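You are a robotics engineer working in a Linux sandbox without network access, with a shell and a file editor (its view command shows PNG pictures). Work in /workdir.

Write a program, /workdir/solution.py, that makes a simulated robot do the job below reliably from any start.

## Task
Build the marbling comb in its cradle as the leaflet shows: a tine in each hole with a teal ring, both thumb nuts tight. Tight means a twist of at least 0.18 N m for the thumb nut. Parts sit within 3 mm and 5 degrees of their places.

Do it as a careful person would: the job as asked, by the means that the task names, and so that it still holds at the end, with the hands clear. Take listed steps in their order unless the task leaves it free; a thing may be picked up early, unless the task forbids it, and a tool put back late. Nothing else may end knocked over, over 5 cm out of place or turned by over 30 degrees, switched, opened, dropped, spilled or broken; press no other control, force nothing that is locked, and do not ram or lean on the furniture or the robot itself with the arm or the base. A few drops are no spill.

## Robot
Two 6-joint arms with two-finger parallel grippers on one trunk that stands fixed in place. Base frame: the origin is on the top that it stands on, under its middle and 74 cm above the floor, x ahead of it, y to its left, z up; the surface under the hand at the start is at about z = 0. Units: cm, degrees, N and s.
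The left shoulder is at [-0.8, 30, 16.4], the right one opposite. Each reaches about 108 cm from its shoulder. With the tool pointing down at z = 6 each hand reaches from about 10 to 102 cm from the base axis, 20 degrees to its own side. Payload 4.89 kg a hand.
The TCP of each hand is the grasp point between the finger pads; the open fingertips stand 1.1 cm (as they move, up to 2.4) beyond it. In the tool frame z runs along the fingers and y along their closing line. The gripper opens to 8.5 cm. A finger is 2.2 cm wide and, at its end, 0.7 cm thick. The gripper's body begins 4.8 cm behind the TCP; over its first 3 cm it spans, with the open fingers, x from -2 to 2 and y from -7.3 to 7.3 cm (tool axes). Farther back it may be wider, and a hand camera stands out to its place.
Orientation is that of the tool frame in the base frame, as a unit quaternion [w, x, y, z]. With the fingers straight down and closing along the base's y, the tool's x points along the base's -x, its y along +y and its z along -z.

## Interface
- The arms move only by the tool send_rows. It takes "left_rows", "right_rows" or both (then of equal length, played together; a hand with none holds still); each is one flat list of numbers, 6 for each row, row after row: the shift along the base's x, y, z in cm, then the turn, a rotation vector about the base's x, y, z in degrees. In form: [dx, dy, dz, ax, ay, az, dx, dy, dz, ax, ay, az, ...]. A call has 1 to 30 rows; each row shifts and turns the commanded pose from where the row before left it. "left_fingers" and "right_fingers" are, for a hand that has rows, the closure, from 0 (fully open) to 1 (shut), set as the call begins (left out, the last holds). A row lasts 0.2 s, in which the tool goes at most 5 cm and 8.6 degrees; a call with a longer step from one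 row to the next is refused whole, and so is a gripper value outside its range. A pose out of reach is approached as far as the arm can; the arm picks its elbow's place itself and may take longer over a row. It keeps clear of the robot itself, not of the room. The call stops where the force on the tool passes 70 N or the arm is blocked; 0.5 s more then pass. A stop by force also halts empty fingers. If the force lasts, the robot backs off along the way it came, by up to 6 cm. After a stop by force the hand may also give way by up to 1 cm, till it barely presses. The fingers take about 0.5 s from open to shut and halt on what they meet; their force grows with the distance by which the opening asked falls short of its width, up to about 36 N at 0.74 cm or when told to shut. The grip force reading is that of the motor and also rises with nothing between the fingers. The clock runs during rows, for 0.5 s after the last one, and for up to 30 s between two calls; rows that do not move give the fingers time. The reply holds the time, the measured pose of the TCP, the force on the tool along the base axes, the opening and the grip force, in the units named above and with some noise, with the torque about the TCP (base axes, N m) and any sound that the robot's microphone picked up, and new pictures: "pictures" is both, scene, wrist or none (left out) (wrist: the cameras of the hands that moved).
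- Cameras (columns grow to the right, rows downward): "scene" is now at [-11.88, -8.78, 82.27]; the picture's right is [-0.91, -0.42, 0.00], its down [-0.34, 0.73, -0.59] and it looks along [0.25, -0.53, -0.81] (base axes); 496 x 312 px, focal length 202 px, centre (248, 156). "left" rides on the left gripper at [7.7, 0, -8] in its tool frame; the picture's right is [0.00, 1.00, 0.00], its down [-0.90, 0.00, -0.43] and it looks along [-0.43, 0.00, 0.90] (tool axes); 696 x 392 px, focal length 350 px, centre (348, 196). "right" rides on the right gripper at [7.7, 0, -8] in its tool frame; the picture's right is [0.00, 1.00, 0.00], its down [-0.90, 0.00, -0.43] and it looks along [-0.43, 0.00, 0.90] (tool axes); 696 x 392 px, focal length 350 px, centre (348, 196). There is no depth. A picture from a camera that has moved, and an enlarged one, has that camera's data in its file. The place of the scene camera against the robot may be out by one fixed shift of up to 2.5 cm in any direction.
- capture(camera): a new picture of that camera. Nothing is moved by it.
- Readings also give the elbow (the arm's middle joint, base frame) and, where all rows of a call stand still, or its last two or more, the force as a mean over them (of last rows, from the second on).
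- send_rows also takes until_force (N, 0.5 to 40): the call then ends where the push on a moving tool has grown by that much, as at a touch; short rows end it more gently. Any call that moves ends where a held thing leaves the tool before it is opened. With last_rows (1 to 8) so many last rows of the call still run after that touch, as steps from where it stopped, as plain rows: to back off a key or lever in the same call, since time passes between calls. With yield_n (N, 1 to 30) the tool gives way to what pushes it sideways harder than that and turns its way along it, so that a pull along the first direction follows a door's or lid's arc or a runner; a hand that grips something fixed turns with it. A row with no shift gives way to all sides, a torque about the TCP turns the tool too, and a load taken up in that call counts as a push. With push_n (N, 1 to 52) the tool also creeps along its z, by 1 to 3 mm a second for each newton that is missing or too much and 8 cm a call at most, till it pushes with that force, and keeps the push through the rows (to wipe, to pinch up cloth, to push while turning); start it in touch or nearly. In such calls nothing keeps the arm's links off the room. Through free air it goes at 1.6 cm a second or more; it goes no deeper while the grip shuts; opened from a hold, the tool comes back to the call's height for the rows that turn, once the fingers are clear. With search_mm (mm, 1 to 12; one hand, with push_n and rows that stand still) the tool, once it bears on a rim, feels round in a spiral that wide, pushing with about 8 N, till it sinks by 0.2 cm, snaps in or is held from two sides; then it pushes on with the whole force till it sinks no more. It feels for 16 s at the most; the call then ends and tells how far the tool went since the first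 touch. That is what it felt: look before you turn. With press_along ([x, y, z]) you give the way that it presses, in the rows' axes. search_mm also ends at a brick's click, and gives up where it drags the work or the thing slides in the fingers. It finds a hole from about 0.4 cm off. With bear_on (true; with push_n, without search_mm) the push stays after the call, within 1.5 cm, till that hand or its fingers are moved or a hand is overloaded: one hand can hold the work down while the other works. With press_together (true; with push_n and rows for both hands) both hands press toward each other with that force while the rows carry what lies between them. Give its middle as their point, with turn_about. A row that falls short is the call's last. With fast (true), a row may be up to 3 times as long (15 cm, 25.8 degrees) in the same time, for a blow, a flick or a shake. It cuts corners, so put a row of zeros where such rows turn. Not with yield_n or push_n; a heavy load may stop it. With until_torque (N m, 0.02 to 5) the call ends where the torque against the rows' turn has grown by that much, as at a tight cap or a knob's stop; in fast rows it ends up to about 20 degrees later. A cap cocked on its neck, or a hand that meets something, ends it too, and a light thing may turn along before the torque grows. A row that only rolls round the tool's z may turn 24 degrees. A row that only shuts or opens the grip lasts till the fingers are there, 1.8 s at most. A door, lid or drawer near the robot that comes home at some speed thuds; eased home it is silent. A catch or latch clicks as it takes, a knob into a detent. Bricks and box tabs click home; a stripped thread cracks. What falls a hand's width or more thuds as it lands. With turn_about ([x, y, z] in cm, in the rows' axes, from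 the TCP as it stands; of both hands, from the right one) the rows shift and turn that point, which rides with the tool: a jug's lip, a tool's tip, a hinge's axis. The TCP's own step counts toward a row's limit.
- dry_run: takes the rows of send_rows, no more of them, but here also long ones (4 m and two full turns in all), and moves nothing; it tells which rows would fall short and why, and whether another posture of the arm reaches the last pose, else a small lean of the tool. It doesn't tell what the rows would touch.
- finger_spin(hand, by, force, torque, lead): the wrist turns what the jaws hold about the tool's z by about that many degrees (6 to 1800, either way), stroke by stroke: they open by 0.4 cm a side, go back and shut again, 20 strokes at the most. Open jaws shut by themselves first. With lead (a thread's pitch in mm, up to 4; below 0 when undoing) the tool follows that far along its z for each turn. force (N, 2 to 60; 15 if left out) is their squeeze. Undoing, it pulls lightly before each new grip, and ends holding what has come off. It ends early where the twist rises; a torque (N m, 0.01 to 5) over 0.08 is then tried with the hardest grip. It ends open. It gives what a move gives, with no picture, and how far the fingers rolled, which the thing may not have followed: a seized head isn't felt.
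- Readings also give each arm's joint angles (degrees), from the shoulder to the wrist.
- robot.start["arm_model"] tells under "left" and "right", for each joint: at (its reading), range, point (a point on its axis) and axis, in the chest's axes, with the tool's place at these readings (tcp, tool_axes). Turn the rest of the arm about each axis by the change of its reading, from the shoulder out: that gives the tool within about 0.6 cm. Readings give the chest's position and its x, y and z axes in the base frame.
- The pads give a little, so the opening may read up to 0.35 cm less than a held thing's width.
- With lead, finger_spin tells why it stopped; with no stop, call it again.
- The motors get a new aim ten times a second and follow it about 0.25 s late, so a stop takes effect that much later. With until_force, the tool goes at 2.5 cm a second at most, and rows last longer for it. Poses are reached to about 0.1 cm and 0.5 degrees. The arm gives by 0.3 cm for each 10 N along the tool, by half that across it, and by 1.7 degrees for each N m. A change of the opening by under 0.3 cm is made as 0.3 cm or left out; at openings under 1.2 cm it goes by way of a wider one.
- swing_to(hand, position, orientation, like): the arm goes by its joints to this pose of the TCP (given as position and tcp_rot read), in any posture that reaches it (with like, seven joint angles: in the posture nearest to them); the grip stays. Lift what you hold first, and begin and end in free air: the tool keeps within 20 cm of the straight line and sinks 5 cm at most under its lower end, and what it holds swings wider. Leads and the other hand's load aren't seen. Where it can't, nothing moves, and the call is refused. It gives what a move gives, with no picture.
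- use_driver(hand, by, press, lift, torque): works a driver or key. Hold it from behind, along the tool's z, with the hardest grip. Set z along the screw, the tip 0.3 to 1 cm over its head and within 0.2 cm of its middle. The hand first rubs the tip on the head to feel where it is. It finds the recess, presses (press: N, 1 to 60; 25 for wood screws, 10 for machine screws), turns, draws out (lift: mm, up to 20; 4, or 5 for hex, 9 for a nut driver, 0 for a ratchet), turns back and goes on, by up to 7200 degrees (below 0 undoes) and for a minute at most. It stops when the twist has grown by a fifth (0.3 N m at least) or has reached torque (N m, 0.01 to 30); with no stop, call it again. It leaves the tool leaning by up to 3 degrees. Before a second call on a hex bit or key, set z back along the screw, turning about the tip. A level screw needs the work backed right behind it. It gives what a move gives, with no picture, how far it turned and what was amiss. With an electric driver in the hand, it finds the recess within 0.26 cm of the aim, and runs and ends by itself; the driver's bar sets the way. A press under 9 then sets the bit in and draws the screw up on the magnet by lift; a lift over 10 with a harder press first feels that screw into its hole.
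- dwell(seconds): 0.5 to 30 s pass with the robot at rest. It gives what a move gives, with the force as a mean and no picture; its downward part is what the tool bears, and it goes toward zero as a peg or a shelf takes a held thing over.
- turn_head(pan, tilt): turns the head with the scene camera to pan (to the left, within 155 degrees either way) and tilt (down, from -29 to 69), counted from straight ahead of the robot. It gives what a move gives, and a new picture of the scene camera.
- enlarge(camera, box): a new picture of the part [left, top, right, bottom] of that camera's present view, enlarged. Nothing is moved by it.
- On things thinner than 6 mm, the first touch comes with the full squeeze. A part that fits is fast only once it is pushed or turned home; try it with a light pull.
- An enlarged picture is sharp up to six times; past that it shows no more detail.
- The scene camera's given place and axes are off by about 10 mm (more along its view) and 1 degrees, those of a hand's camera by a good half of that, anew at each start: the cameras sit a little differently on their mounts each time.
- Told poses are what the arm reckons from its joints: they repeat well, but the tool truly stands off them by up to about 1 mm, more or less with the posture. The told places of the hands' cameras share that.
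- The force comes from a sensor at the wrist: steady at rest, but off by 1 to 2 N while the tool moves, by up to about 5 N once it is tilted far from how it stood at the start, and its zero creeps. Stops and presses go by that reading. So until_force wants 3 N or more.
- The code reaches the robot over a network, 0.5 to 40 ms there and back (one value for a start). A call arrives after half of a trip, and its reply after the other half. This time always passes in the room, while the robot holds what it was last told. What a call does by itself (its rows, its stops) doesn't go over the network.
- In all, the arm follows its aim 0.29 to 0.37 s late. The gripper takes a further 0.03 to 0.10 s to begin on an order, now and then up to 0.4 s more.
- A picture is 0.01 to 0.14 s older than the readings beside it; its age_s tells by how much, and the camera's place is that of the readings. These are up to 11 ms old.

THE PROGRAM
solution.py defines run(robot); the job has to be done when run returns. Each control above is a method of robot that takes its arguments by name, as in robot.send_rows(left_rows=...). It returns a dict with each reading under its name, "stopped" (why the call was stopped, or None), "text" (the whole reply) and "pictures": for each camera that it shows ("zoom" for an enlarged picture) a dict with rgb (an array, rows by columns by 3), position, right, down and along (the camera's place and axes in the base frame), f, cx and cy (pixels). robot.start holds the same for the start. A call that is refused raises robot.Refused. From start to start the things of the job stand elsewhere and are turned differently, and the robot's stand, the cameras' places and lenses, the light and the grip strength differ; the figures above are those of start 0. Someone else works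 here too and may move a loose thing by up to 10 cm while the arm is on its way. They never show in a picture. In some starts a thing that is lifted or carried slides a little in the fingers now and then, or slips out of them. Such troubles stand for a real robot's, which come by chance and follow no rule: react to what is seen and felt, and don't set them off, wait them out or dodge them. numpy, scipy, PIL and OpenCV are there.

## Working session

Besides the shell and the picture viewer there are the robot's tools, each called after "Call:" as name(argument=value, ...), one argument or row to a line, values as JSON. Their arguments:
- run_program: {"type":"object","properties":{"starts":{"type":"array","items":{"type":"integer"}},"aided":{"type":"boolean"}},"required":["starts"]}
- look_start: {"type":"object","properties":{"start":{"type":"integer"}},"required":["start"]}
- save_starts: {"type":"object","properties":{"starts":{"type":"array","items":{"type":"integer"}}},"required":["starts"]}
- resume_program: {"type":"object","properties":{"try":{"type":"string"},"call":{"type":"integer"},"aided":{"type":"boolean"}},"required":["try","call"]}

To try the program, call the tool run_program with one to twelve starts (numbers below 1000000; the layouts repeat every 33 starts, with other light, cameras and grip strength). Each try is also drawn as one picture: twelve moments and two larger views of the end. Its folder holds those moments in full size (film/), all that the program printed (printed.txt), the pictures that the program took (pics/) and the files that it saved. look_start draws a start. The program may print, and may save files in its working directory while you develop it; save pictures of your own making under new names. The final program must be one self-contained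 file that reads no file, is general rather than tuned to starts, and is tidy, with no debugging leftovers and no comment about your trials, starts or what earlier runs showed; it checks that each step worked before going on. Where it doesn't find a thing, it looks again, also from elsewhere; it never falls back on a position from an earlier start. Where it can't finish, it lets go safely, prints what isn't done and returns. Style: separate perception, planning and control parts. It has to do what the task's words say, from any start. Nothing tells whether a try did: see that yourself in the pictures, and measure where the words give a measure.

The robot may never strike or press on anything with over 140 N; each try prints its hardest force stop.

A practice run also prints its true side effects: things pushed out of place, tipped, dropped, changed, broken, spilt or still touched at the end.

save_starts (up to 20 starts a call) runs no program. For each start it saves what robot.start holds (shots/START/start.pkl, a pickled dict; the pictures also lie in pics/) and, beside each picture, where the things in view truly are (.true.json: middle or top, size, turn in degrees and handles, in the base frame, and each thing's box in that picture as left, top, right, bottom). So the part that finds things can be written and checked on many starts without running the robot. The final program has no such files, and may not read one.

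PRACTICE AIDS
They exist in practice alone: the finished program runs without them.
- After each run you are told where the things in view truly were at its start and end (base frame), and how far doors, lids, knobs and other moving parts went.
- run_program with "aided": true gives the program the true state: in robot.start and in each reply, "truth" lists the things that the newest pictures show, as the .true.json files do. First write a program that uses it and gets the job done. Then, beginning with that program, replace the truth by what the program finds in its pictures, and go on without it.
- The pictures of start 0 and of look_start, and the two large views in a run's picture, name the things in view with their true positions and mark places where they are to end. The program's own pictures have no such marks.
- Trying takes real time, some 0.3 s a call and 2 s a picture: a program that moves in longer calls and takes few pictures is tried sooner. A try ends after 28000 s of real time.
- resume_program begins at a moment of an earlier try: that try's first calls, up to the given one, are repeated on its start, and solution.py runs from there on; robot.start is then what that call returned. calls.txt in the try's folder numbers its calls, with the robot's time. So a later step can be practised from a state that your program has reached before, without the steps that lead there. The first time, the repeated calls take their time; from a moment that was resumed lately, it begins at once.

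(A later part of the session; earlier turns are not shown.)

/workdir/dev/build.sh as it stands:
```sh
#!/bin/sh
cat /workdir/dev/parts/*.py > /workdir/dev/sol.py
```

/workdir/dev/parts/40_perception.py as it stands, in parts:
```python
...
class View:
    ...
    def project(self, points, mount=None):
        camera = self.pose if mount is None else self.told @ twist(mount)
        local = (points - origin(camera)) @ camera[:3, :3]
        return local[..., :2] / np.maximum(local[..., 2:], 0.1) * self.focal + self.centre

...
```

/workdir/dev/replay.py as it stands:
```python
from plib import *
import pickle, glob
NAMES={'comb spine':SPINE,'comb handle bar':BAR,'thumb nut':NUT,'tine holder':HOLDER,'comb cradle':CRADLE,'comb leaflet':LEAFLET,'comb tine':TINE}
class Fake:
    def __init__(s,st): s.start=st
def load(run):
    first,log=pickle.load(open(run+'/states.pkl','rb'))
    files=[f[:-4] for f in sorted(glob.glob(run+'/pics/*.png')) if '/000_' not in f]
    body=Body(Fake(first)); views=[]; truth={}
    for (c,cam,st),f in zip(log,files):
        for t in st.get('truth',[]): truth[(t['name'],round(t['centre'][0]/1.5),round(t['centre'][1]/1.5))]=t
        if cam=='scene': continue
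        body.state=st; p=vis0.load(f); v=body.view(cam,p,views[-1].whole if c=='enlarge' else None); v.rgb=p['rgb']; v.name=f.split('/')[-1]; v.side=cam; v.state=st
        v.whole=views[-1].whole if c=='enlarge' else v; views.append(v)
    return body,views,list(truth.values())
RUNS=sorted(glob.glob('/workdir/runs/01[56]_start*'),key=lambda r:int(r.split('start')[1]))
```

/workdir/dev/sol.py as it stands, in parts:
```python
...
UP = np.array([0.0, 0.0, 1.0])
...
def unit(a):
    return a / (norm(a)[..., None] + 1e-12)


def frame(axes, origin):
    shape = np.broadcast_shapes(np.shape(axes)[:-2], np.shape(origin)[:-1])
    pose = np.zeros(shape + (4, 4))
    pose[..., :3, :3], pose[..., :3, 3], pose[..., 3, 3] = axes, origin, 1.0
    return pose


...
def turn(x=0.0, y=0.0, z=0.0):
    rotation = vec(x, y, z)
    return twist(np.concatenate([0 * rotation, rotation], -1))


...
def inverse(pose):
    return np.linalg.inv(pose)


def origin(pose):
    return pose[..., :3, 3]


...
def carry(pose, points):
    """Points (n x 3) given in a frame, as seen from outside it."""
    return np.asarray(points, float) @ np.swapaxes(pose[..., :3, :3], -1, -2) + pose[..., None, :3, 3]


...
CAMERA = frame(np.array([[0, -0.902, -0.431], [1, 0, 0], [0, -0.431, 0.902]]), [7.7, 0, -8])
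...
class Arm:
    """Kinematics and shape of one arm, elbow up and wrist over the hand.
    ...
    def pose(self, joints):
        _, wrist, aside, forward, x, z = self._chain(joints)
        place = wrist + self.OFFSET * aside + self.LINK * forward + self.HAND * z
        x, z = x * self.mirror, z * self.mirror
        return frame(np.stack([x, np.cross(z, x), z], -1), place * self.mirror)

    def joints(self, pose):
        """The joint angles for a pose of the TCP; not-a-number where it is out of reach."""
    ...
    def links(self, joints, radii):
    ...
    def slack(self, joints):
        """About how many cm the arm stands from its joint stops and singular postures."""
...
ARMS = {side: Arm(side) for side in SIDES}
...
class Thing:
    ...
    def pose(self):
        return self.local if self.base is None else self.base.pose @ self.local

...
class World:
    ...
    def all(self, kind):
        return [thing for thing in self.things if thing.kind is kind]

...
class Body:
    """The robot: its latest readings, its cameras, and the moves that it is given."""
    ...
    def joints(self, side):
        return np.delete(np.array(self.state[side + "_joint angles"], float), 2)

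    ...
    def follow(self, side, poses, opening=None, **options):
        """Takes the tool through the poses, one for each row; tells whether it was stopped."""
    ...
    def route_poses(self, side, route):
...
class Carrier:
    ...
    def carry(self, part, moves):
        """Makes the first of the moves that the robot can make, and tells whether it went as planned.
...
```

```bash
cd /workdir/dev; cat parts/70_job*
```

```text
# =============================================================================
# Job
# =============================================================================

TABLE = dots(np.arange(-8, 81, 4), np.arange(-108, 109, 4), 0)  # where things are looked for
PROBES = [(0, 0), (0, 0), (0.16, 0), (-0.16, 0), (0, 0.16), (0, -0.16), (0.3, 0), (-0.3, 0)]
TIGHT = 0.28


class Mover:
    """Brings the arms to postures, one at a time, by planned routes that the robot has confirmed."""

    def __init__(self, body, planner):
        self.body, self.planner = body, planner

    def go(self, rig, joints, then=()):
        """Tells whether there was a way to the posture, and on through the further poses."""
        route = self.planner.route(rig, joints)
        if route is None or not self.body.can_follow(rig.side, route, then):
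            print("   no way", route is None, self.body.state["text"][:250] if route is not None else joints.round())
            return False
        self.body.travel(rig.side, route)
        return True

    def empty(self, side):
        return Rig(side, self.body.opening(side))

    def park(self, side):
        rest = self.planner.rest.get(side)
        return rest is None or swing(self.body.joints(side), rest) < 3 or self.go(self.empty(side), rest)

    def prepare(self, side, opening=None):
        """Gets the other arm out of this one's way, and sets this one's fingers."""
        if not (self.park(OTHER[side]) or self.park(side) and self.park(OTHER[side])):
            raise Failure(f"the {OTHER[side]} arm finds no way to its rest")
        if opening and abs(self.body.opening(side) - opening) > 0.3:
            self.body.set_fingers(side, opening)

    def look_at(self, points, distance, weights=None, sides=SIDES, unlike=()):
        weights = np.ones(len(points)) if weights is None else weights
        for side, joints in self.planner.viewpoints(sides, points, weights, distance, unlike)[:12]:
            self.prepare(side)
            if self.go(self.empty(side), joints):
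                return self.body.look(side)
        raise Failure("no camera can be brought to the place")


class Scout:
    """Finds the things and keeps the world true to the pictures."""

    def __init__(self, body, world, mover):
        self.body, self.world, self.mover = body, world, mover

    def likely_places(self):
        """Weights for the table's points: high before the hands, low far from them."""
        middle = np.mean([self.body.robot.start[side + "_position"] for side in SIDES], 0) * [0, 1, 0] + [28, 0, 0]
        weights = np.exp(-norm((TABLE - middle) / [32, 48, 1]) ** 4) + 0.02 * np.exp(-norm(TABLE - middle) / 60)
        return weights * np.all([norm(TABLE - arm.foot) > 9 for arm in ARMS.values()], 0)

    def survey(self):
        """Looks about till every part is found; then finds the cameras' mounts from closer looks."""
        stock, weights, followed = Stock(), self.likely_places(), []
        views = [self.body.look(side) for side in SIDES]
        for _ in range(16):
            for view in views:
                stock.add(view)
                self.world.things = stock.things()
                weights[view.sees(TABLE, self.world.boxes()) & (norm(TABLE - origin(view.pose)) < 75)] *= 0.15
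            if len(self.world.things) == sum(WANTED.values()):
                break
            for box in self.world.boxes():
                weights[box.distance(TABLE) < 1] = 0
            leads = [lead for lead in stock.leads() if all(norm(lead[0] - done) > 3 for done in followed)]
            if leads and len(stock.views) > 3 + 2 * len(followed):
                followed.append(leads[0][0])
                views = [self.mover.look_at(leads[0], 42)]
            else:
                views = [self.mover.look_at(TABLE, 50, weights)]
        else:
            raise Failure("not all parts were found")
        stock.calibrate(self.body.mounts)
        self.mover.planner.choose_rests()
        for side in sorted(SIDES, key=lambda side: side != views[-1].side):
            self.calibrate(stock, side)
        self.world.bare = stock.bare_table()
        for holder in self.world.all(HOLDER):
            self.world.things += [Thing(TINE, seat.local, holder) for seat in holder_seats(holder)]

    def calibrate(self, stock, side):
        things = [thing for thing in self.world.things if thing.kind.period == 180]
        points = [carry(thing.pose, oblong(*2 * thing.kind.boxes[0].half[:2], 2)) for thing in things]
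        weights = np.repeat([3.0 if thing.kind is SPINE else 1.0 for thing in things], 4)
        poses = []
        while len(poses) < 5:
            stock.add(self.mover.look_at(np.concatenate(points), 30, weights, [side], poses))
            poses.append(self.body.pose(side))
            self.world.things = stock.things()
            doubt = stock.calibrate(self.body.mounts)[side]
            print("   mount", side, self.body.mounts[side].round(2), round(doubt, 3))
            if len(poses) > 1 and doubt < 0.05:
                return

    def others(self, thing):
        return self.world.boxes(but=[thing])

    def confirm(self, thing, view):
        """Fits a thing that stands loose anew; searches for it and fails if it is no longer about there."""
        before = thing.pose
        found = fit([view], thing.kind, before, 0.6, ON_TABLE, self.others(thing))
        print("   confirm", thing.kind.name, round(found.shown, 2), round(found.in_view, 2), step_between(before, found.pose).round(2))
        if found.shown < 0.7 or found.in_view < 0.25:
            self.search(thing, origin(before), view)
        else:
            thing.put(found.pose)
        if not same_place(thing.kind, before, thing.pose, 1.0) or found.shown < 0.7:
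            raise Failure(f"the {thing.kind.name} is not where it was")

    def as_seen(self, views, seat, guess, boxes=()):
        """The seat's pose by these pictures of its base, which takes out their camera's own small errors."""
        if seat.base is None:
            return guess
        base = fit(views, seat.base.kind, guess @ inverse(seat.local), 0.3, NEARLY_KNOWN,
                   self.others(seat.base) + list(boxes), seat.local @ shift(z=seat.depth))
        print("   base", round(base.shown, 2), round(base.in_view, 2), step_between(guess, base.pose @ seat.local).round(2))
        return base.pose @ seat.local if base.shown > 0.5 else guess

    def sits(self, part, view):
        """Whether the picture shows the part where the world has it."""
        pose = self.as_seen([view], Seat(part.base, part.local), part.pose)
        if part.kind is TINE and part.base:
            return shows_tine(view, pose, self.others(part))
        found = fit([view], part.kind, pose, 0.5, ANY_WAY * (1 if part.kind.period else 0.2), self.others(part))
        ends = [(x * part.kind.size * 0.8, 0, 0) for x in (-1, 1)] if part.kind.period else [(0, 0, 0.7)]
        off = norm(carry(found.pose, ends) - carry(pose, ends)).max()
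        print("   seated", round(found.shown, 2), round(found.in_view, 2), step_between(pose, found.pose).round(2), round(off, 2))
        return found.shown > 0.55 and off < 0.45

    def find(self, part, seats, near):
        """Finds a part whose place is in doubt: in one of the seats, or else lying about near that point."""
        if part not in self.world.things:
            self.world.things.append(part)
        for seat in seats:
            part.base, part.local = seat.base, seat.local
            if self.sits(part, self.mover.look_at(carry(part.pose, np.concatenate([s.corners for s in part.kind.solids[:1]])), 24)):
                return
        self.search(part, near)

    def search(self, thing, near, view=None):
        """Finds a thing again: round that point, then farther off."""
        weights = np.exp(-(norm((TABLE - near)[:, :2]) / 11) ** 2) + 0.003 * self.likely_places()
        with self.world.supposing(without=[t for t in self.world.things if thing in (t, t.base)]):
            for _ in range(10):
                view = view or self.mover.look_at(TABLE, 36, weights)
                for found in spot(view, thing.kind, boxes=self.world.boxes()):
                    if found.worth > LEAST_WORTH and not in_conflict(thing.kind, found, self.world.things):
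                        thing.base, thing.local = None, found.pose
                        return
                weights[view.sees(TABLE, self.world.boxes()) & (norm(TABLE - origin(view.pose)) < 60)] *= 0.2
                view = None
        raise Failure(f"the {thing.kind.name} was not found again")

    def read_rings(self, spine):
        points, poses = carry(spine.pose, vec(*np.transpose(HOLES), SPINE_TOP)), []
        for _ in range(4):
            view = self.mover.look_at(points, 24, unlike=poses)
            poses.append(self.body.pose(view.side))
            holes = ringed_holes(view, Thing(SPINE, fit([view], SPINE, spine.pose, 0.4, NEARLY_KNOWN, self.others(spine)).pose))
            if holes:
                return holes
        raise Failure("the rings could not be read")


class Carrier:
    """Takes parts and puts them in their seats."""

    def __init__(self, body, world, planner, mover, scout):
        self.body, self.world, self.planner, self.mover, self.scout = body, world, planner, mover, scout

    def bring(self, part, seat):
        """Gets the part into the seat, by way of a stop-over if need be."""
        patience = STOP_OVER_COST
        for _ in range(8):
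            if self.carry(part, self.planner.options(part, seat, patience)):
                patience = np.inf
            if self.world.occupant(seat) is part:
                return
        raise Failure(f"the {part.kind.name} could not be put in its place")

    def carry(self, part, moves):
        """Makes the first of the moves that the robot can make, and tells whether it went as planned.

        If not, the part is left lying and the world knows where.
        """
        move = next((move for move in moves if self.approach(part, move)), None)
        if move is None:
            raise Failure(f"no hand can carry the {part.kind.name}")
        print(f"{self.body.state['time']:.0f} carry", part.kind.name, move.side, round(move.cost, 1), origin(part.pose).round(1), origin(move.seat.pose).round(1))
        source = Seat(part.base, part.local)
        try:
            rig = self.take(part, move)
            self.put(part, rig, move.seat)
            return True
        except Dropped as failure:
            print(f"Trying again, as {failure}.")
            near = origin(self.body.pose(move.side))
            self.let_go(move.side, part.kind)
            self.scout.find(part, [seat for seat in (move.seat, source) if norm((origin(seat.pose) - near)[:2]) < 6], near)
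        except Failure as failure:
            print(f"Trying again, as {failure}.")
            if part not in self.world.things:
                raise
        return False

    def let_go(self, side, kind):
        self.body.set_fingers(side, kind.hold.opening)
        self.body.glide(side, self.body.pose(side) @ shift(z=-STAND_OFF), 0.3)

    def approach(self, part, move):
        """Goes to the stand-off over the part, if the robot confirms both ends of the move."""
        side, seat, arm = move.side, move.seat, ARMS[move.side]
        self.mover.prepare(side, part.kind.hold.opening)
        with self.world.supposing(without=[part]):
            places = self.planner.puts(Rig(side, part.kind.hold.width, part.kind, inverse(move.grip)), seat)[:2]
        for tool in [seat.pose @ place @ move.grip for place in places]:
            route = self.planner.route(self.mover.empty(side), arm.joints(shift(z=seat.depth + HOVER) @ tool))
            if route is not None and self.body.can_follow(side, route, [tool, tool @ shift(z=-STAND_OFF)]):
                tool = part.pose @ move.grip
                return self.mover.go(self.mover.empty(side), arm.joints(tool @ shift(z=-STAND_OFF)),
                                     [tool, shift(z=lift_for(part)) @ tool])
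            print("   put not confirmed", route is None, self.body.state["text"][:250])
        return False

    def take(self, part, move):
        body, side, kind = self.body, move.side, part.kind
        for back in (5.0, 0.0):
            view = body.look(side)
            self.scout.confirm(part.base or part, view)
            pose = self.scout.as_seen([view], Seat(part.base, part.local), part.pose)
            if kind is TINE and part.base and shows_tine(view, pose, self.scout.others(part)) is False:
                raise Failure("the tine is not in its holder")
            tool = pose @ move.grip
            if body.glide(side, tool @ shift(z=-back), 0.3, **({} if back else {"until_force": 7})):
                body.glide(side, tool @ shift(z=-STAND_OFF), 0.4)
                raise Failure(f"the fingers met something on their way to the {kind.name}")
        body.settle(side, tool)
        body.set_fingers(side, 0)
        if not body.holds(side, kind):
            self.let_go(side, kind)
            raise Failure(f"the fingers missed the {kind.name}")
        rig = Rig(side, kind.hold.width, kind, inverse(body.pose(side)) @ pose)
        self.world.things.remove(part)
        body.glide(side, shift(z=lift_for(part)) @ body.pose(side), 0.25)
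        return rig

    def sight(self, rig, seat=None, seat_pose=None):
        """Looks where the part sits in the fingers; given a seat, also gives where that is."""
        body, side, kind = self.body, rig.side, rig.kind
        if not body.holds(side, kind):
            raise Dropped(f"the {kind.name} slipped from the {side} hand")
        views, tool = [body.look(side)], body.pose(side)
        if not kind.period:
            points = [carry(tool @ rig.held, solid.corners) for solid in kind.solids]
            if seat:
                points.append(carry(seat_pose, circle(1.2, seat.depth)))
            views.append(body.magnify(side, views[0], np.concatenate(points)))
        found = fit_held(views[-1], kind, tool, rig.held)
        print("   held", round(found.shown, 2), round(found.in_view, 2), (step_between(rig.held, inverse(tool) @ found.pose)).round(2))
        if found.shown > 0.5:
            rig.held = inverse(tool) @ found.pose
        return self.scout.as_seen(views, seat, seat_pose, Thing(kind, tool @ rig.held).boxes()) if seat else seat_pose

    def hover(self, rig, seat):
        """Brings the held part over its seat; gives its place in the seat's frame, and the seat's pose as seen."""
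        arm = ARMS[rig.side]
        for place in self.planner.puts(rig, seat)[:6]:
            over = shift(z=seat.depth + HOVER) @ seat.pose @ place
            beside = [shift(z=4) @ over @ shift(y=y) for y in (6, -6) if rig.kind.period and seat.base]
            beside.sort(key=lambda pose: -self.planner.room(rig, arm.joints(pose @ inverse(rig.held)))[0])
            for first in beside + [over]:
                tools = np.array([first, over, seat.pose @ place]) @ inverse(rig.held)
                joints = arm.joints(tools[0])
                if (self.planner.room(rig, joints) >= CLOSE).all() and self.mover.go(rig, joints, tools[1:]):
                    return place, self.sight(rig, seat, seat.pose)
        raise Failure(f"the {rig.kind.name} cannot be brought over its place")

    def put(self, part, rig, seat):
        body, side, kind = self.body, rig.side, rig.kind
        self.sight(rig)
        place, target = self.hover(rig, seat)
        entry = seat.depth - place[2, 3]
        for along, across in PROBES:
            closing = unit(body.pose(side)[:3, 1] * [1, 1, 0])
            probe = shift(*(along * np.cross(closing, UP) + across * closing))
            for _ in range(3):
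                tool = probe @ target @ place @ inverse(rig.held)
                body.settle(side, shift(z=entry + 1.5) @ tool)
                target = self.sight(rig, None if kind.period else seat, target)
                tool, before = probe @ target @ place @ inverse(rig.held), tool
                if norm(carry(tool @ rig.held, [(0, 0, 0)]) - carry(before @ rig.held, [(0, 0, 0)])) < 0.15:
                    break
            body.settle(side, shift(z=entry + 1.5) @ tool)
            press = 0.0 if seat.fall else 0.15
            short = body.lower(side, shift(z=-press) @ tool, entry + press, kind.hold.touch) - press
            print("   lowered", along, across, round(short, 2), body.wrench(side)[0])
            if short < max(0.3, entry / 2, entry - 1.2):
                break
            body.glide(side, shift(z=1.5) @ body.pose(side), 0.3)
        else:
            raise Failure(f"the {kind.name} does not go into its place")
        self.let_go(side, kind)
        part.base, part.local = seat.base, seat.local @ shift(z=-place[2, 3]) @ place
        self.world.things.append(part)
        if not self.scout.sits(part, body.look(side)):
            self.scout.find(part, [Seat(part.base, part.local)], origin(part.pose))


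class Tightener:
    """Screws the nuts down in strokes, turning the hand about the stud."""

    def __init__(self, body, world, planner, mover):
        self.body, self.world, self.planner, self.mover = body, world, planner, mover

    def screw(self, seat, turns, torque):
        """Turns the nut by that many turns at most; tells whether the twist reached the torque."""
        body, nut = self.body, self.world.occupant(seat)
        nut.local = shift(*origin(nut.local))
        stroke = next((stroke for stroke in self.planner.strokes(seat)[:12] if self.approach(nut, stroke)), None)
        if stroke is None:
            raise Failure("no hand can turn the nut")
        side, middle = stroke.side, stroke.arc / 2
        print(f"{body.state['time']:.0f} screw", side, stroke.arc, round(stroke.cost, 1))
        whole = body.look(side)
        view = body.magnify(side, whole, carry(nut.pose, circle(2.0, 0.7)))
        found = fit([view], NUT, nut.pose, 0.3, NEARLY_KNOWN, self.world.boxes(but=[nut]))
        print("   nut", round(found.shown, 2), step_between(nut.pose, found.pose).round(2))
        centre = shift(*(origin(found.pose) - origin(nut.pose)) * [1, 1, 0]) @ nut.pose
        body.glide(side, centre @ turn(z=-middle) @ stroke.grip, 0.3, until_force=8)
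        angle, left, tight = middle, 360.0 * turns, False
        while left > 5 and not tight:
            body.follow(side, self.arc(centre, stroke, angle, 0, 1.0))
            body.settle(side, centre @ stroke.grip)
            free = body.wrench(side)
            body.set_fingers(side, 0)
            held = body.wrench(side)
            if not body.holds(side, NUT):
                raise Failure("the fingers missed the nut")
            tight = body.follow(side, self.arc(centre, stroke, 0, min(stroke.arc, left), 0.6, PITCH), until_torque=torque)
            angle = (yaw_of(centre @ stroke.grip @ inverse(body.pose(side)) @ np.eye(4)) + 20) % 360 - 20
            force, moment = body.wrench(side)
            lever = (origin(body.pose(side)) - origin(centre)) / 100
            print("   stroke", round(angle), tight, "free", free[0], free[1][2], "shut", held[0], held[1][2], "end", force, moment[2],
                  round(moment[2] + np.cross(lever, force)[2], 3))
            body.set_fingers(side, NUT.hold.opening)
            sunk = shift(z=-PITCH * angle / 360)
            centre, nut.local, left = sunk @ centre, sunk @ nut.local, left - angle
        body.follow(side, self.arc(centre, stroke, angle, middle, 1.0))
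        body.glide(side, body.pose(side) @ shift(z=-STAND_OFF), 0.3)
        return tight

    @staticmethod
    def arc(centre, stroke, start, end, pace, pitch=0.0):
        angles = start + (end - start) * eased(abs(end - start) / ROW_TURN / pace)
        return shift(z=-pitch * angles / 360) @ centre @ turn(z=-angles) @ stroke.grip

    def approach(self, nut, stroke):
        side = stroke.side
        self.mover.prepare(side, NUT.hold.opening)
        angles = stroke.arc * np.array([4, 3, 2, 1, 0, 2, 4, 5, 6, 7, 8]) / 8
        tools = nut.pose @ turn(z=-angles) @ stroke.grip
        return self.mover.go(self.mover.empty(side), ARMS[side].joints(tools[0] @ shift(z=-STAND_OFF)), tools)


class Job:
    def __init__(self, robot):
        self.body, self.world = Body(robot), World()
        self.planner = Planner(self.body, self.world)
        self.mover = Mover(self.body, self.planner)
        self.scout = Scout(self.body, self.world, self.mover)
        self.carrier = Carrier(self.body, self.world, self.planner, self.mover, self.scout)
        self.tightener = Tightener(self.body, self.world, self.planner, self.mover)

    @property
    def spine(self):
        return self.world.all(SPINE)[0]

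    def seat_spine(self):
        self.carrier.bring(self.spine, spine_seat(self.world.all(CRADLE)[0]))

    def set_tines(self):
        seats = tine_seats(self.spine, self.scout.read_rings(self.spine))
        while empty := [seat for seat in seats if not self.world.occupant(seat)]:
            _, tine, seat = self.planner.pairs([t for t in self.world.all(TINE) if t.base is not self.spine], empty)[0]
            self.carrier.bring(tine, seat)

    def lay_bar(self):
        """Nuts that the laid bar would put out of the arms' reach are fetched nearer first."""
        bar, seat = self.world.all(BAR)[0], bar_seat(self.spine)
        laid = Thing(BAR, seat.local, self.spine)
        with self.world.supposing(without=[bar], added=[laid]):
            pairs = self.planner.pairs(self.world.all(NUT), nut_seats(self.spine))
        for cost, nut, stud in pairs:
            if cost > STOP_OVER_COST:
                self.carrier.carry(nut, self.planner.stop_overs(nut, stud, [laid]))
        self.carrier.bring(bar, seat)

    def fasten_nuts(self):
        seats = sorted(nut_seats(self.spine), key=lambda seat: -min([s.cost for s in self.planner.strokes(seat)], default=0))
        for k, seat in enumerate(seats):
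            loose = [nut for nut in self.world.all(NUT) if nut.base is not self.spine]
            nut = next(nut for _, nut, stud in self.planner.pairs(loose, seats[k:]) if stud is seat)
            self.carrier.bring(nut, seat)
            self.tightener.screw(seat, 5.3, 0.2)
        for seat in (seats[1], seats[0], seats[1]):
            self.tightener.screw(seat, 2, TIGHT)


def run(robot):
    job = Job(robot)
    steps = [("find the parts", job.scout.survey), ("seat the spine", job.seat_spine), ("set the tines", job.set_tines),
             ("lay the handle bar", job.lay_bar), ("fasten the nuts", job.fasten_nuts)]
    for k, (name, step) in enumerate(steps):
        try:
            step()
        except Failure as failure:
            print(f"Stopped, as {failure}. Not done: {', '.join(name for name, _ in steps[k:])}.")
            break
    for side in SIDES:
        job.mover.park(side)
```

```bash
cd /workdir; ls runs/019*/ runs/019*/pics runs/019*/film; cat runs/019*/printed.txt | head -50; cat solution.py | tail -40; cat dev/plib.py; python3 - <<'E'
import pickle,numpy as np
s=pickle.load(open('/workdir/shots/2/start.pkl','rb'))
import pprint; pprint.pprint(s['arm_model']['right'])
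E
```

```text
runs/019_start2/:
calls.txt
film
film.png
pics
printed.txt
solution.py

runs/019_start2/film:
00_0s.png
01_22s.png
02_43s.png
03_61s.png
04_79s.png
05_101s.png
06_122s.png
07_145s.png
08_177s.png
09_217s.png
10_256s.png
11_273s.png

runs/019_start2/pics:
219_scene.json
219_scene.png
220_right.json
220_right.png
[-23.  -10.8 118.6 106.  106.2  71.8]
[-53.29117942  -1.01128359 121.3324452  117.74884225 111.55697908
  95.916414  ]
time: 272.6
left_position: [44.02, 28.62, 36.69]
left_tcp_rot: [-0.001, -0.001, 1.0, 0.0]
left_ft_force: [0.3, -1.0, -0.8]
left_ft_torque: [0.17, 0.03, -0.02]
left_opening: 2.43
left_grip_force: 0.0
left_joint angles: [0.0, -15.0, 0.0, 100.0, 84.9, 90.0, 0.1]
left_elbow: [-4.99, 41.31, 57.5]
right_position: [39.22, -66.95, 18.18]
right_tcp_rot: [0.046, 0.9, 0.4, -0.165]
right_ft_force: [0.4, 0.1, -0.5]
right_ft_torque: [-0.02, 0.07, -0.03]
right_opening: 2.43
right_grip_force: 0.0
right_joint angles: [-44.2, -4.0, 0.0, 120.5, 114.2, 109.6, 88.2]
right_elbow: [4.32, -39.4, 58.8]
right joints allow a turn about the tool's z of: [80.0, -260.0]
the right upper arm leant on something, up to 52 N
chest position: [0.0, 0.0, 16.4]
chest axes: [[1.0, 0.0, 0.0001], [0.0, 1.0, -0.0002], [-0.0001, 0.0002, 1.0]]
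hardest press of base, trunk or arm so far: 42 N
stops so far: 1
stopped in row 8 (right hand): the arm was blocked (upper arm on something outside); the commanded pose is now the measured one
import sys; sys.path.insert(0,'/workdir/dev')
from sol import *
def run(robot):
    b=Body(robot); print(b.joints('right'))
    goal=twist([-9.41,-22.05,-6.5,0,0,0])@b.pose('right'); goal[:3,:3]=turn(-9.44,-1.83,-52.78)[:3,:3]@goal[:3,:3]
    q=ARMS['right'].joints(goal); print(q)
    b.follow('right',b.route_poses('right',[q])); print(b.state['text']); b.call('capture',camera='scene'); b.look('right')
import sys, importlib, os, subprocess
sys.path.insert(0,'/workdir/dev')
import numpy as np, cv2
np.set_printoptions(suppress=True,linewidth=170,precision=3)
import vis0
from sol import *
import sol
NOLINKS=Capsules.of([((6,-42,0),(6,-42,17),6.5)])
def mkview(path,mount=None,opening=8.5,whole=None,links=NOLINKS):
    p=vis0.load(path); mount=np.zeros(6) if mount is None else mount
    v=View('left' if 'left' in path else 'right',p,mount,[],links,whole); tool=v.told@inverse(CAMERA); v.fingers=[b.moved(tool) for b in finger_boxes(opening)]
    v.rgb=p['rgb']; v.name=path.split('/')[-1]; v.tool=tool; return v
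def draw(view,traces=(),scale=2,img=None):
    if img is None: img=cv2.resize(view.rgb[...,::-1],None,fx=scale,fy=scale,interpolation=cv2.INTER_CUBIC).copy()
    for t,pose in traces:
        P=view.project(carry(pose,t.points))
        for p,q,f in zip(P,t.pixels,t.found):
            cv2.circle(img,tuple(np.round(((p+.5)*scale-.5)*16).astype(int).tolist()),12,(0,255,0) if f else (0,0,255),-1,cv2.LINE_AA,4)
            if f: cv2.line(img,tuple(np.round(((p+.5)*scale-.5)*16).astype(int).tolist()),tuple(np.round(((q+.5)*scale-.5)*16).astype(int).tolist()),(255,0,255),1,cv2.LINE_AA,4)
    return img
def desc(pose): return f"({pose[0,3]:.2f},{pose[1,3]:.2f},{pose[2,3]:.2f}) yaw {yaw_of(pose):.2f} tilt {tilt_of(pose):.1f}"
def sheet(ims,cols,out='/workdir/pics/m.png'):
    h=max(i.shape[0] for i in ims); w=max(i.shape[1] for i in ims); o=[]
    for i in ims:
        c=np.zeros((h,w,3),np.uint8); c[:i.shape[0],:i.shape[1]]=i; o.append(c)
    while len(o)%cols: o.append(np.zeros((h,w,3),np.uint8))
    cv2.imwrite(out,np.vstack([np.hstack(o[k:k+cols]) for k in range(0,len(o),cols)]))
{'at': [-72.21, 6.34, 0.0, 92.28, 98.64, 90.02, -72.21],
 'axis': [[0.0, 0.0, 1.0],
          [0.9522, 0.3055, 0.0],
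          [0.0, 0.0, 0.0],
          [0.9522, 0.3055, 0.0],
          [-0.9522, -0.3055, 0.0],
          [-0.3055, 0.9522, -0.0003],
          [-0.0002, -0.0004, -1.0]],
 'point': [[6.0, -42.0, 0.0],
           [19.14, -37.78, 0.0],
           [19.14, -37.78, 0.0],
           [8.1, -46.25, 42.24],
           [19.94, -83.16, 36.37],
           [32.03, -79.28, 36.37],
           [35.08, -88.81, 26.37]],
 'range': [[-170.0, 170.0],
           [-95.0, 112.0],
           [0.0, 0.0],
           [2.0, 164.0],
           [-66.0, 273.0],
           [-170.0, 170.0],
           [-175.0, 175.0]],
 'slides': [False, False, False, False, False, False, False],
 'tcp': [35.08, -88.81, 12.17],
 'tool_axes': [[-1.0, 0.0001, 0.0002],
               [0.0001, 1.0, -0.0004],
               [-0.0002, -0.0004, -1.0]]}
```

```bash
cd /workdir; cat > dev/t11.py <<'E'
from plib import *
import pickle,glob,json
# pictures in which the right shoulder is in view
from replay import load
for run in ['/workdir/runs/018_start2','/workdir/runs/018_start7']:
    body,views,_=load(run)
    for v in views:
        if v.whole is not v: continue
        q=np.delete(np.array(v.state['right_joint angles']),2)
        L=ARMS['right'].links(q,Arm.TRUE_RADII)
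        p=np.array([L.b[2]-[0,0,6],L.b[2]])
        px=v.project(p); loc=carry(inverse(v.pose),p)
        if (loc[:,2]>0).all() and ((px>20)&(px<v.size-20)).all(): print(run[-6:],v.name,q.round(),origin(v.pose).round(),px[0].round(),loc[0,2].round())
E
cd dev; sh build.sh; python3 t11.py
```

```text
start2 006_right [-23. -17. 103.  77.  94. 157.] [ 50. -44.  40.] [222. 291.] 46.0
start2 009_right [ -3. -17. 104.  78.  96. 147.] [ 47. -28.  40.] [174. 273.] 44.0
start7 006_left [-88.   1.  88.  90.  90. -88.] [43. -3. 41.] [356. 321.] 50.0
```

View /workdir/runs/019_start2/film/11_273s.png

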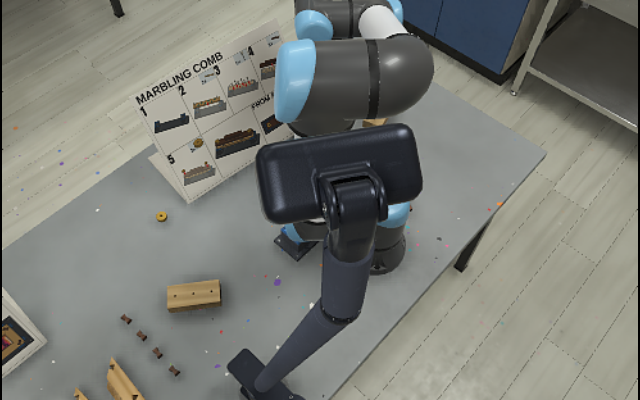

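```bash
cd /workdir; tail -5 runs/019_start2/calls.txt | cut -c1-300; cat > solution.py <<'E'
import sys; sys.path.insert(0,'/workdir/dev')
from sol import *
def run(robot):
    np.set_printoptions(suppress=True,precision=1)
    b=Body(robot); print(b.joints('right'))
    def goq(side,q,pace=1):
        P=b.route_poses(side,[np.array(q,float)])
        if pace!=1:
            s=b.joints(side); n=int(abs(q[0]-s[0])/pace)+1; P=ARMS[side].pose(np.linspace(s,q,n+1)[1:])
        st=b.follow(side,P); return st
    goq('right',[-20,-15,100,85,90,70])
    # side view with left camera
    for eye,aim in (((30,-8,17),(18,-30,11)),):
        z=unit(np.array(aim,float)-eye); x=unit(np.cross(z,UP)); cam=frame(np.stack([x,np.cross(z,x),z],1),np.array(eye,float))
        best=None
        for flip in (0,180):
            tool=cam@turn(z=flip)@inverse(CAMERA); q=ARMS['left'].joints(tool); print(q,ARMS['left'].slack(q),origin(tool))
    for q2 in (-15,15,40,-40):
        q3={-15:100,15:80,40:50,-40:120}[q2]
        goq('right',[-20,q2,q3,q2+q3,90,70])
        for h in range(-36,-72,-6):
            st=goq('right',[h,q2,q3,q2+q3,90,70],1.0) if h>-40 or True else 0
            lean=[l for l in b.state['text'].split('\n') if 'leant' in l or 'blocked' in l]
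            if st or lean: print(q2,h,b.joints('right'),lean); break
        else: print(q2,'free',b.joints('right'))
        goq('right',[-20,q2,q3,q2+q3,90,70])
E
grep -n "^21[5-9]" runs/019_start2/calls.txt | cut -c1-200
```

```text
184 263.8 s dry_run
185 270.6 s send_rows
186 272.6 s send_rows
187 272.6 s capture
188 272.6 s capture
```

View /workdir/runs/018_start7/pics/006_left.png

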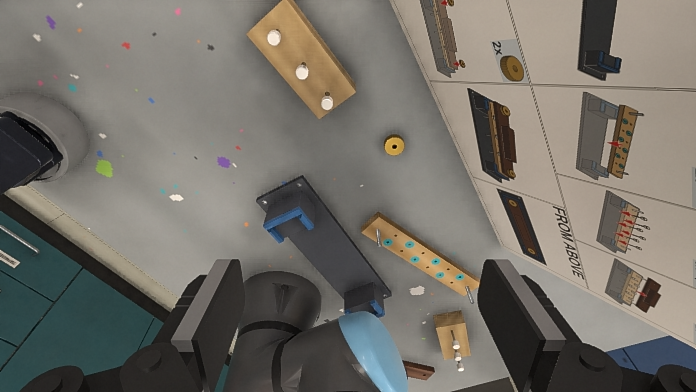

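Call:
resume_program(
  try="018_start2",
  call=185,
)

```text
start 2: the program ran to its end; ended at 306 s after 21 calls; force stops 0; side effects: none; picture: runs/020_start2/film.png
truly, at the start (base frame, cm): comb spine middle [27.7, -20.9, 2.4], turned -19.0 degrees; comb tine middle [29.5, -1.1, 3.3], turned -126.0 degrees; comb tine middle [30.4, -71.4, 3.3], turned -76.0 degrees; comb tine middle [31.5, -75.3, 3.3], turned -76.0 degrees; comb tine middle [32.7, -79.1, 3.3], turned -76.0 degrees; comb handle bar middle [17.2, -59.6, 1.8], turned -24.0 degrees; thumb nut middle [49.1, -12.3, 0.7], turned 134.0 degrees; thumb nut middle [35.8, -54.7, 0.7], turned -70.0 degrees; tine holder middle [31.6, -75.3, 1.4], turned -74.0 degrees; tine holder middle [27.0, -4.2, 1.4], turned -128.0 degrees; walnut bow tie middle [34.0, 9.5, 0.7], turned 8.0 degrees; walnut bow tie middle [28.5, 9.5, 0.7], turned 3.0 degrees; walnut bow tie middle [23.0, 9.5, 0.7], turned -6.0 degrees; walnut bow tie middle [17.5, 9.5, 0.7], turned 4.0 degrees; short frame bar middle [23.0, 19.1, 0.9], turned -3.0 degrees
truly, at the end (base frame, cm): comb spine middle [20.5, -41.0, 7.2], turned -90.0 degrees; comb tine middle [19.7, -45.4, 4.3], turned 172.0 degrees; comb tine middle [19.7, -39.4, 4.3], turned 75.0 degrees; comb tine middle [19.7, -33.4, 4.3], turned -131.0 degrees; comb tine middle [30.4, -71.4, 3.3], turned -76.0 degrees; comb tine middle [31.5, -75.3, 3.3], turned -76.0 degrees; comb tine middle [32.7, -79.1, 3.3], turned -76.0 degrees; comb handle bar middle [17.2, -59.6, 1.8], turned -24.0 degrees; thumb nut middle [49.1, -12.3, 0.7], turned 134.0 degrees; thumb nut middle [35.8, -54.7, 0.7], turned -70.0 degrees; comb leaflet middle [54.9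, -41.1, 13.3], turned -96.0 degrees; frame leaflet middle [51.9, 45.0, 13.3], turned -90.0 degrees; short frame bar middle [23.0, 27.1, 0.9], turned 3.0 degrees; walnut bow tie middle [34.0, 9.5, 0.7], turned 8.0 degrees; short frame bar middle [23.0, 19.1, 0.9], turned -3.0 degrees; walnut bow tie middle [28.5, 9.5, 0.7], turned 3.0 degrees
[-23.  -10.8 118.6 106.  106.2  71.8]
[  34.6   61.9   90.5  306.5   13.4 -116.5] -23.338079656414568 [ 25.5 -16.3  11.1]
[ 42.2  15.6 117.8 149.6  40.9 -69. ] 2.7301714866277784 [ 24.7 -17.7  17.9]
-15 -48 [-44.1 -15.  100.   85.2  89.9  69.9] ['the right upper arm leant on something, up to 45 N', 'stopped in row 3 (right hand): the arm was blocked (upper arm on something outside); the commanded pose is now the measured one']
15 -48 [-45.3  15.   80.   95.1  90.2  70.1] ['the right upper arm leant on something, up to 59 N', 'stopped in row 4 (right hand): the arm was blocked (upper arm on something outside); the commanded pose is now the measured one']
40 -48 [-48.   40.   50.2  90.1  89.9  69.9] ['the right upper arm leant on something, up to 52 N']
-40 -48 [-48.  -39.9 119.9  79.8  90.   70.1] ['the right upper arm leant on something, up to 31 N']
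```

```bash
cd /workdir; grep -n -i -B8 -A6 "met something" runs/018_start7/trace.txt | cut -c1-330; cat dev/t9.py
```

```text
# planner on surveyed layouts
from replay import *
import time
class B:
    def __init__(s): s.q=dict(left=np.array([0,-15,100,85,90,0.]),right=np.array([-40,-15,100,85,90,0.]))
    def joints(s,side): return s.q[side]
    def opening(s,side): return 4.
    def pose(s,side): return ARMS[side].pose(s.q[side])
def lean(g): return round(np.degrees(np.arctan2((g[:3,2]@g[:3,0]*0+np.hypot(g[0,2],g[1,2]))*np.sign(-g[2,0]*-1 if False else -g[2,0]),-g[2,2])))
def layout(r):
    c=r+'/things.pkl'
    if not os.path.exists(c):
        b,views,truth=load(r); st=Stock()
        for v in views: st.add(v)
        th=st.things(); st.calibrate(b.mounts); L=[(t.kind.name,t.pose) for t in th]
        if 'leaflet' not in [n for n,_ in L]: t=[x for x in truth if 'leaflet' in x['name']][0]; L.append(('leaflet',flat(*t['centre'][:2],t['yaw'])))
        pickle.dump(L,open(c,'wb'))
    K={k.name:k for k in WANTED}; return [Thing(K[n],p) for n,p in pickle.load(open(c,'rb'))]
for r in RUNS[int(sys.argv[1])::int(sys.argv[2])]:
    w=World(); w.things=layout(r); b=B(); p=Planner(b,w); t0=time.time(); out=[]
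    pts=np.concatenate([carry(t.pose,oblong(*(2*t.kind.boxes[0].half[:2]),0)) for t in w.things if t.kind is not LEAFLET])
    H=ConvexHull(pts[:,:2]).equations; c=dots(np.arange(0,80),np.arange(-100,100),0); w.bare=c[(c[:,:2]@H[:,:2].T+H[:,2]).max(1)<4]
    for h in w.all(HOLDER): w.things+=[Thing(TINE,s.local,h) for s in holder_seats(h)]
    p.choose_rests(); b.q=dict(p.rest)
    def bring(part,seat):
        for k in range(3):
            m=next(p.options(part,seat,STOP_OVER_COST if k==0 else 99),None)
            if m is None: out.append('FAIL '+part.kind.name); part.base,part.local=seat.base,seat.local; return
            out.append(f"{part.kind.name[-3:]}:{m.side[0]}{lean(m.grip)}/{m.cost:.1f}"+('' if m.seat is seat else '>'))
            part.base,part.local=m.seat.base,m.seat.local
            if m.seat is seat: return
    sp=w.all(SPINE)[0]; bring(sp,spine_seat(w.all(CRADLE)[0]))
    seats=tine_seats(sp,[(x,.9*(-1)**k) for k,x in enumerate(np.arange(-7.5,8,3))])
    while seats:
        c,t,s=p.pairs([t for t in w.all(TINE) if t.base is not sp],seats)[0]; bring(t,s); seats=[x for x in seats if x is not s]
    bar=w.all(BAR)[0]; later=Thing(BAR,bar_seat(sp).local,sp)
    with w.supposing(without=[bar],added=[later]): prs=p.pairs(w.all(NUT),nut_seats(sp))
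    for c,n,s in prs:
        if c>STOP_OVER_COST:
            m=p.stop_overs(n,s,[later])
            if m: out.append(f"ferry:{m[0].side[0]}/{m[0].cost:.1f}"); n.local=m[0].seat.local
            else: out.append('NOFERRY')
    bring(bar,bar_seat(sp))
    for c,n,s in p.pairs(w.all(NUT),nut_seats(sp))[::-1]: bring(n,s); n.local=shift(z=-.6)@n.local
    for n in w.all(NUT):
        s=p.strokes(n); out.append(f"stroke:{s[0].side[0]}{lean(s[0].grip)}/{s[0].arc:.0f}/{s[0].cost:.1f}" if s else 'NOSTROKE')
    print(r.split('start')[1],round(w.all(CRADLE)[0].pose[1,3]),[int(v[0]) for v in p.rest.values()],' '.join(out),f'{time.time()-t0:.0f}s',flush=True)
```

```bash
cd /workdir; ls runs/018_start7; cat runs/018_start7/printed.txt | cut -c1-200 | tail -20; tail -45 runs/018_start7/trace.txt | cut -c1-260
```

```text
calls.txt
film
film.png
pics
printed.txt
solution.py
states.pkl
trace.txt
   confirm thumb nut 0.62 1.0 [ 0.02 -0.04  0.    0.    0.   -4.94]
Trying again, as the thumb nut was not found again.
451 carry thumb nut right 2.0 [ 41.1 -68.6   0. ] [ 20.4 -46.4   9. ]
   confirm thumb nut 0.71 1.0 [ 0.    0.02  0.    0.   -0.    6.29]
   confirm thumb nut 0.66 0.91 [-0.02 -0.02  0.   -0.   -0.   14.57]
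Trying again, as the thumb nut was not found again.
470 carry thumb nut right 2.0 [ 41.1 -68.6   0. ] [ 20.4 -46.4   9. ]
   confirm thumb nut 0.71 1.0 [ 0.03  0.    0.    0.   -0.   -1.42]
Trying again, as the fingers met something on their way to the thumb nut.
475 carry thumb nut right 1.9 [ 41.1 -68.6   0. ] [ 20.4 -46.4   9. ]
   confirm thumb nut 0.68 1.0 [-0.01  0.02  0.    0.   -0.    8.  ]
Trying again, as the thumb nut was not found again.
494 carry thumb nut right 2.0 [ 41.1 -68.6   0. ] [ 20.4 -46.4   9. ]
   confirm thumb nut 0.68 1.0 [-0.01 -0.    0.    0.   -0.    9.04]
Trying again, as the thumb nut was not found again.
513 carry thumb nut right 2.0 [ 41.1 -68.6   0. ] [ 20.4 -46.4   9. ]
   confirm thumb nut 0.68 1.0 [-0.02 -0.01  0.    0.   -0.    8.87]
Trying again, as the thumb nut was not found again.
Stopped, as the thumb nut could not be put in its place. Not done: fasten the nuts.
END 537.6 cpu 57.116368369
472 505.8 send_rows r n2 d[-0.03 0.1 0.02 0.01 0.03 -0.04]  p[37.96 -49.19 22.61] F[-0.8 -0.2 -0.7] T[0.01 -0.12 0.02] o3.8 g0.1 
473 505.8 capture
474 505.8 dry_run
475 507.1 send_rows r n2 d[-0.05 -0.05 0.03 -0.03 -0.12 -0.02]  p[37.91 -49.3 22.7] F[-0.3 0.2 -1.3] T[-0.06 -0.04 0.02] o3.8 g0.1 
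476 507.1 capture
477 507.1 dry_run
478 508.4 send_rows r n2 d[-0.04 0.18 -0.06 -0.14 0.08 -0.03]  p[37.89 -49.15 22.68] F[-0.2 0.6 -1.1] T[-0.1 -0.02 0.03] o3.8 g0.0 
479 508.4 capture
480 508.4 dry_run
481 509.7 send_rows r n2 d[-0.02 0.04 -0.04 -0.03 -0.12 -0.02]  p[37.8 -49.08 22.58] F[-0.3 0.1 -0.6] T[-0.04 -0.06 0.03] o3.8 g0.1 
482 509.7 capture
483 509.7 dry_run
484 509.7 dry_run
485 512.6 send_rows r n10 d[6.37 -14.85 -12.1 -18.32 11.28 -2.93]  p[44.16 -63.89 10.54] F[-0.9 1.1 1.0] T[-0.08 -0.18 0.18] o3.8 g0.1 
486 512.6 capture
487 512.6 dry_run
488 515.9 send_rows r n11 d[6.63 5.71 12.1 15.27 -15.5 -26.03]  p[50.83 -58.15 22.66] F[-1.0 0.1 -0.6] T[-0.04 -0.14 0.02] o3.8 g0.1 
489 515.9 capture
490 515.9 dry_run
491 518.2 send_rows r n7 d[-0.76 -3.33 -0.02 -0.04 -0.15 29.86]  p[50.06 -61.54 22.55] F[-1.2 1.4 -0.1] T[-0.2 -0.16 0.06] o3.8 g0.1 
492 518.2 capture
493 518.2 dry_run
494 520.5 send_rows r n7 d[-10.63 11.2 0.09 0.29 -0.19 0.13]  p[39.4 -50.35 22.71] F[-0.6 0.8 -0.1] T[-0.1 -0.11 0.04] o3.8 g0.0 
495 520.5 capture
496 520.5 dry_run
497 522.0 send_rows r n3 d[-1.12 0.79 -0.07 -0.04 0.15 0.12]  p[38.36 -49.54 22.62] F[-0.1 0.2 -0.4] T[-0.01 -0.01 0.03] o3.8 g0.1 
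498 522.0 capture
499 522.0 dry_run
500 523.3 send_rows r n2 d[-0.38 0.23 0.02 -0.05 0.13 -0.04]  p[37.96 -49.25 22.62] F[-0.4 0.3 -0.4] T[-0.04 -0.06 0.02] o3.8 g0.1 
501 523.3 capture
502 523.3 dry_run
503 524.6 send_rows r n2 d[-0.04 -0.01 0.02 -0.05 0.13 -0.04]  p[37.89 -49.34 22.6] F[0.1 0.5 -0.4] T[-0.08 0.01 0.03] o3.8 g0.1 
504 524.6 capture
505 524.6 dry_run
506 525.9 send_rows r n2 d[-0.02 0.22 0.04 -0.01 -0.38 -0.0]  p[37.88 -49.09 22.67] F[-1.0 0.0 -0.9] T[0.0 -0.15 0.03] o3.8 g0.0 
507 525.9 capture
508 525.9 dry_run
509 527.2 send_rows r n2 d[-0.02 -0.01 -0.03 0.43 0.02 0.1]  p[37.87 -49.1 22.67] F[0.0 -0.1 -0.3] T[0.01 -0.02 0.02] o3.8 g0.1 
510 527.2 capture
511 527.2 dry_run
512 528.5 send_rows r n2 d[-0.01 0.0 -0.03 -0.45 -0.09 0.05]  p[37.87 -49.09 22.67] F[0.1 0.4 -0.8] T[-0.06 0.0 0.02] o3.8 g0.1 
513 528.5 capture
514 528.5 dry_run
515 535.7 send_rows r n30 d[-47.29 35.79 15.62 8.69 10.23 213.08]  p[-9.51 -13.31 38.25] F[-0.7 0.6 -0.1] T[-0.07 -0.12 0.01] o3.8 g0.1 
516 537.6 send_rows r n6 d[-15.21 -2.45 -1.62 0.0 -0.0 26.04]  p[-24.66 -15.75 36.62] F[-0.2 0.2 -0.6] T[-0.03 -0.03 -0.01] o3.8 g0.1 
```

```bash
cd /workdir; awk '$2>462 && $2<476' runs/018_start7/trace.txt | cut -c1-300; cat runs/018_start7/printed.txt | grep -v "^   " | cut -c1-200 | head -20
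```

```text
401 462.1 send_rows r n2 d[-0.26 0.25 0.01 0.32 -0.06 -0.2]  p[38.81 -49.68 22.62] F[-0.6 0.0 -0.5] T[-0.01 -0.11 0.03] o3.8 g0.1 
402 462.1 capture
403 462.1 dry_run
404 463.5 send_rows r n2 d[-0.13 0.12 0.02 -0.09 0.26 0.27]  p[38.66 -49.54 22.6] F[-0.4 0.4 -0.5] T[-0.08 -0.07 0.03] o3.8 g0.0 
405 463.5 capture
406 463.5 dry_run
407 464.8 send_rows r n2 d[0.01 -0.01 0.04 0.26 0.04 -0.2]  p[38.66 -49.55 22.74] F[-0.3 0.5 -0.4] T[-0.08 -0.05 0.03] o3.8 g0.1 
408 464.8 capture
409 464.8 dry_run
410 466.1 send_rows r n2 d[-0.03 0.11 -0.1 -0.43 -0.07 0.31]  p[38.58 -49.49 22.6] F[-0.8 0.0 -0.1] T[-0.01 -0.12 0.05] o3.8 g0.0 
411 466.1 capture
412 466.1 dry_run
413 467.4 send_rows r n2 d[0.04 0.08 0.04 0.25 0.03 -0.3]  p[38.66 -49.42 22.68] F[-0.3 -0.1 -0.6] T[0.0 -0.05 0.03] o3.8 g0.0 
414 467.4 capture
415 467.4 dry_run
416 467.4 dry_run
417 470.4 send_rows r n10 d[5.36 -14.44 -12.2 -18.39 10.59 -1.23]  p[44.01 -63.8 10.49] F[-0.8 0.7 0.8] T[-0.03 -0.15 0.17] o3.8 g0.0 
418 470.4 capture
419 472.3 send_rows r n5 d[-1.0 -1.91 -3.4 -0.04 0.3 -1.63]  p[43.11 -65.61 7.3] F[-1.1 1.1 -0.1] T[-0.14 -0.17 0.17] o3.8 g0.0 ); the commanded pose is now the measured one
420 473.8 send_rows r n4 d[1.06 1.68 3.18 -0.07 0.38 -0.15]  p[44.16 -63.94 10.43] F[-0.6 0.0 -1.0] T[-0.07 -0.07 0.08] o3.8 g0.1 
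421 473.8 dry_run
422 473.8 dry_run
423 474.9 send_rows r n2 d[0.01 0.01 0.05 -0.14 0.34 -0.03]  p[44.2 -63.94 10.52] F[-0.7 0.4 -0.3] T[-0.07 -0.11 0.11] o3.8 g0.0 
424 474.9 capture
425 474.9 dry_run
78 carry spine left 1.1 [ 33.2 -44.5   0. ] [ 20.5 -36.    4.8]
113 carry tine left 0.4 [ 34.1 -12.7   0.4] [ 19.6 -34.5   1.4]
147 carry tine left 0.6 [33.4 -8.8  0.4] [ 19.6 -40.5   1.4]
183 carry tine left 0.7 [33.  -4.8  0.4] [ 21.3 -43.5   1.4]
228 carry tine right 1.2 [ 29.7 -67.1   0.4] [ 19.6 -28.5   1.4]
262 carry tine right 0.8 [ 28.8 -71.    0.4] [ 21.4 -31.5   1.4]
296 carry tine right 1.1 [ 30.6 -63.2   0.4] [ 21.4 -37.5   1.4]
330 carry handle bar right 2.1 [ 12.5 -70.7   0. ] [ 20.5 -36.    7.2]
391 carry thumb nut right 2.2 [ 41.2 -68.6   0. ] [ 20.4 -46.4   9. ]
Trying again, as the thumb nut was not found again.
412 carry thumb nut right 2.0 [ 41.1 -68.6   0. ] [ 20.4 -46.4   9. ]
Trying again, as the thumb nut was not found again.
432 carry thumb nut right 2.0 [ 41.1 -68.6   0. ] [ 20.4 -46.4   9. ]
Trying again, as the thumb nut was not found again.
451 carry thumb nut right 2.0 [ 41.1 -68.6   0. ] [ 20.4 -46.4   9. ]
Trying again, as the thumb nut was not found again.
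470 carry thumb nut right 2.0 [ 41.1 -68.6   0. ] [ 20.4 -46.4   9. ]
Trying again, as the fingers met something on their way to the thumb nut.
475 carry thumb nut right 1.9 [ 41.1 -68.6   0. ] [ 20.4 -46.4   9. ]
Trying again, as the thumb nut was not found again.
```

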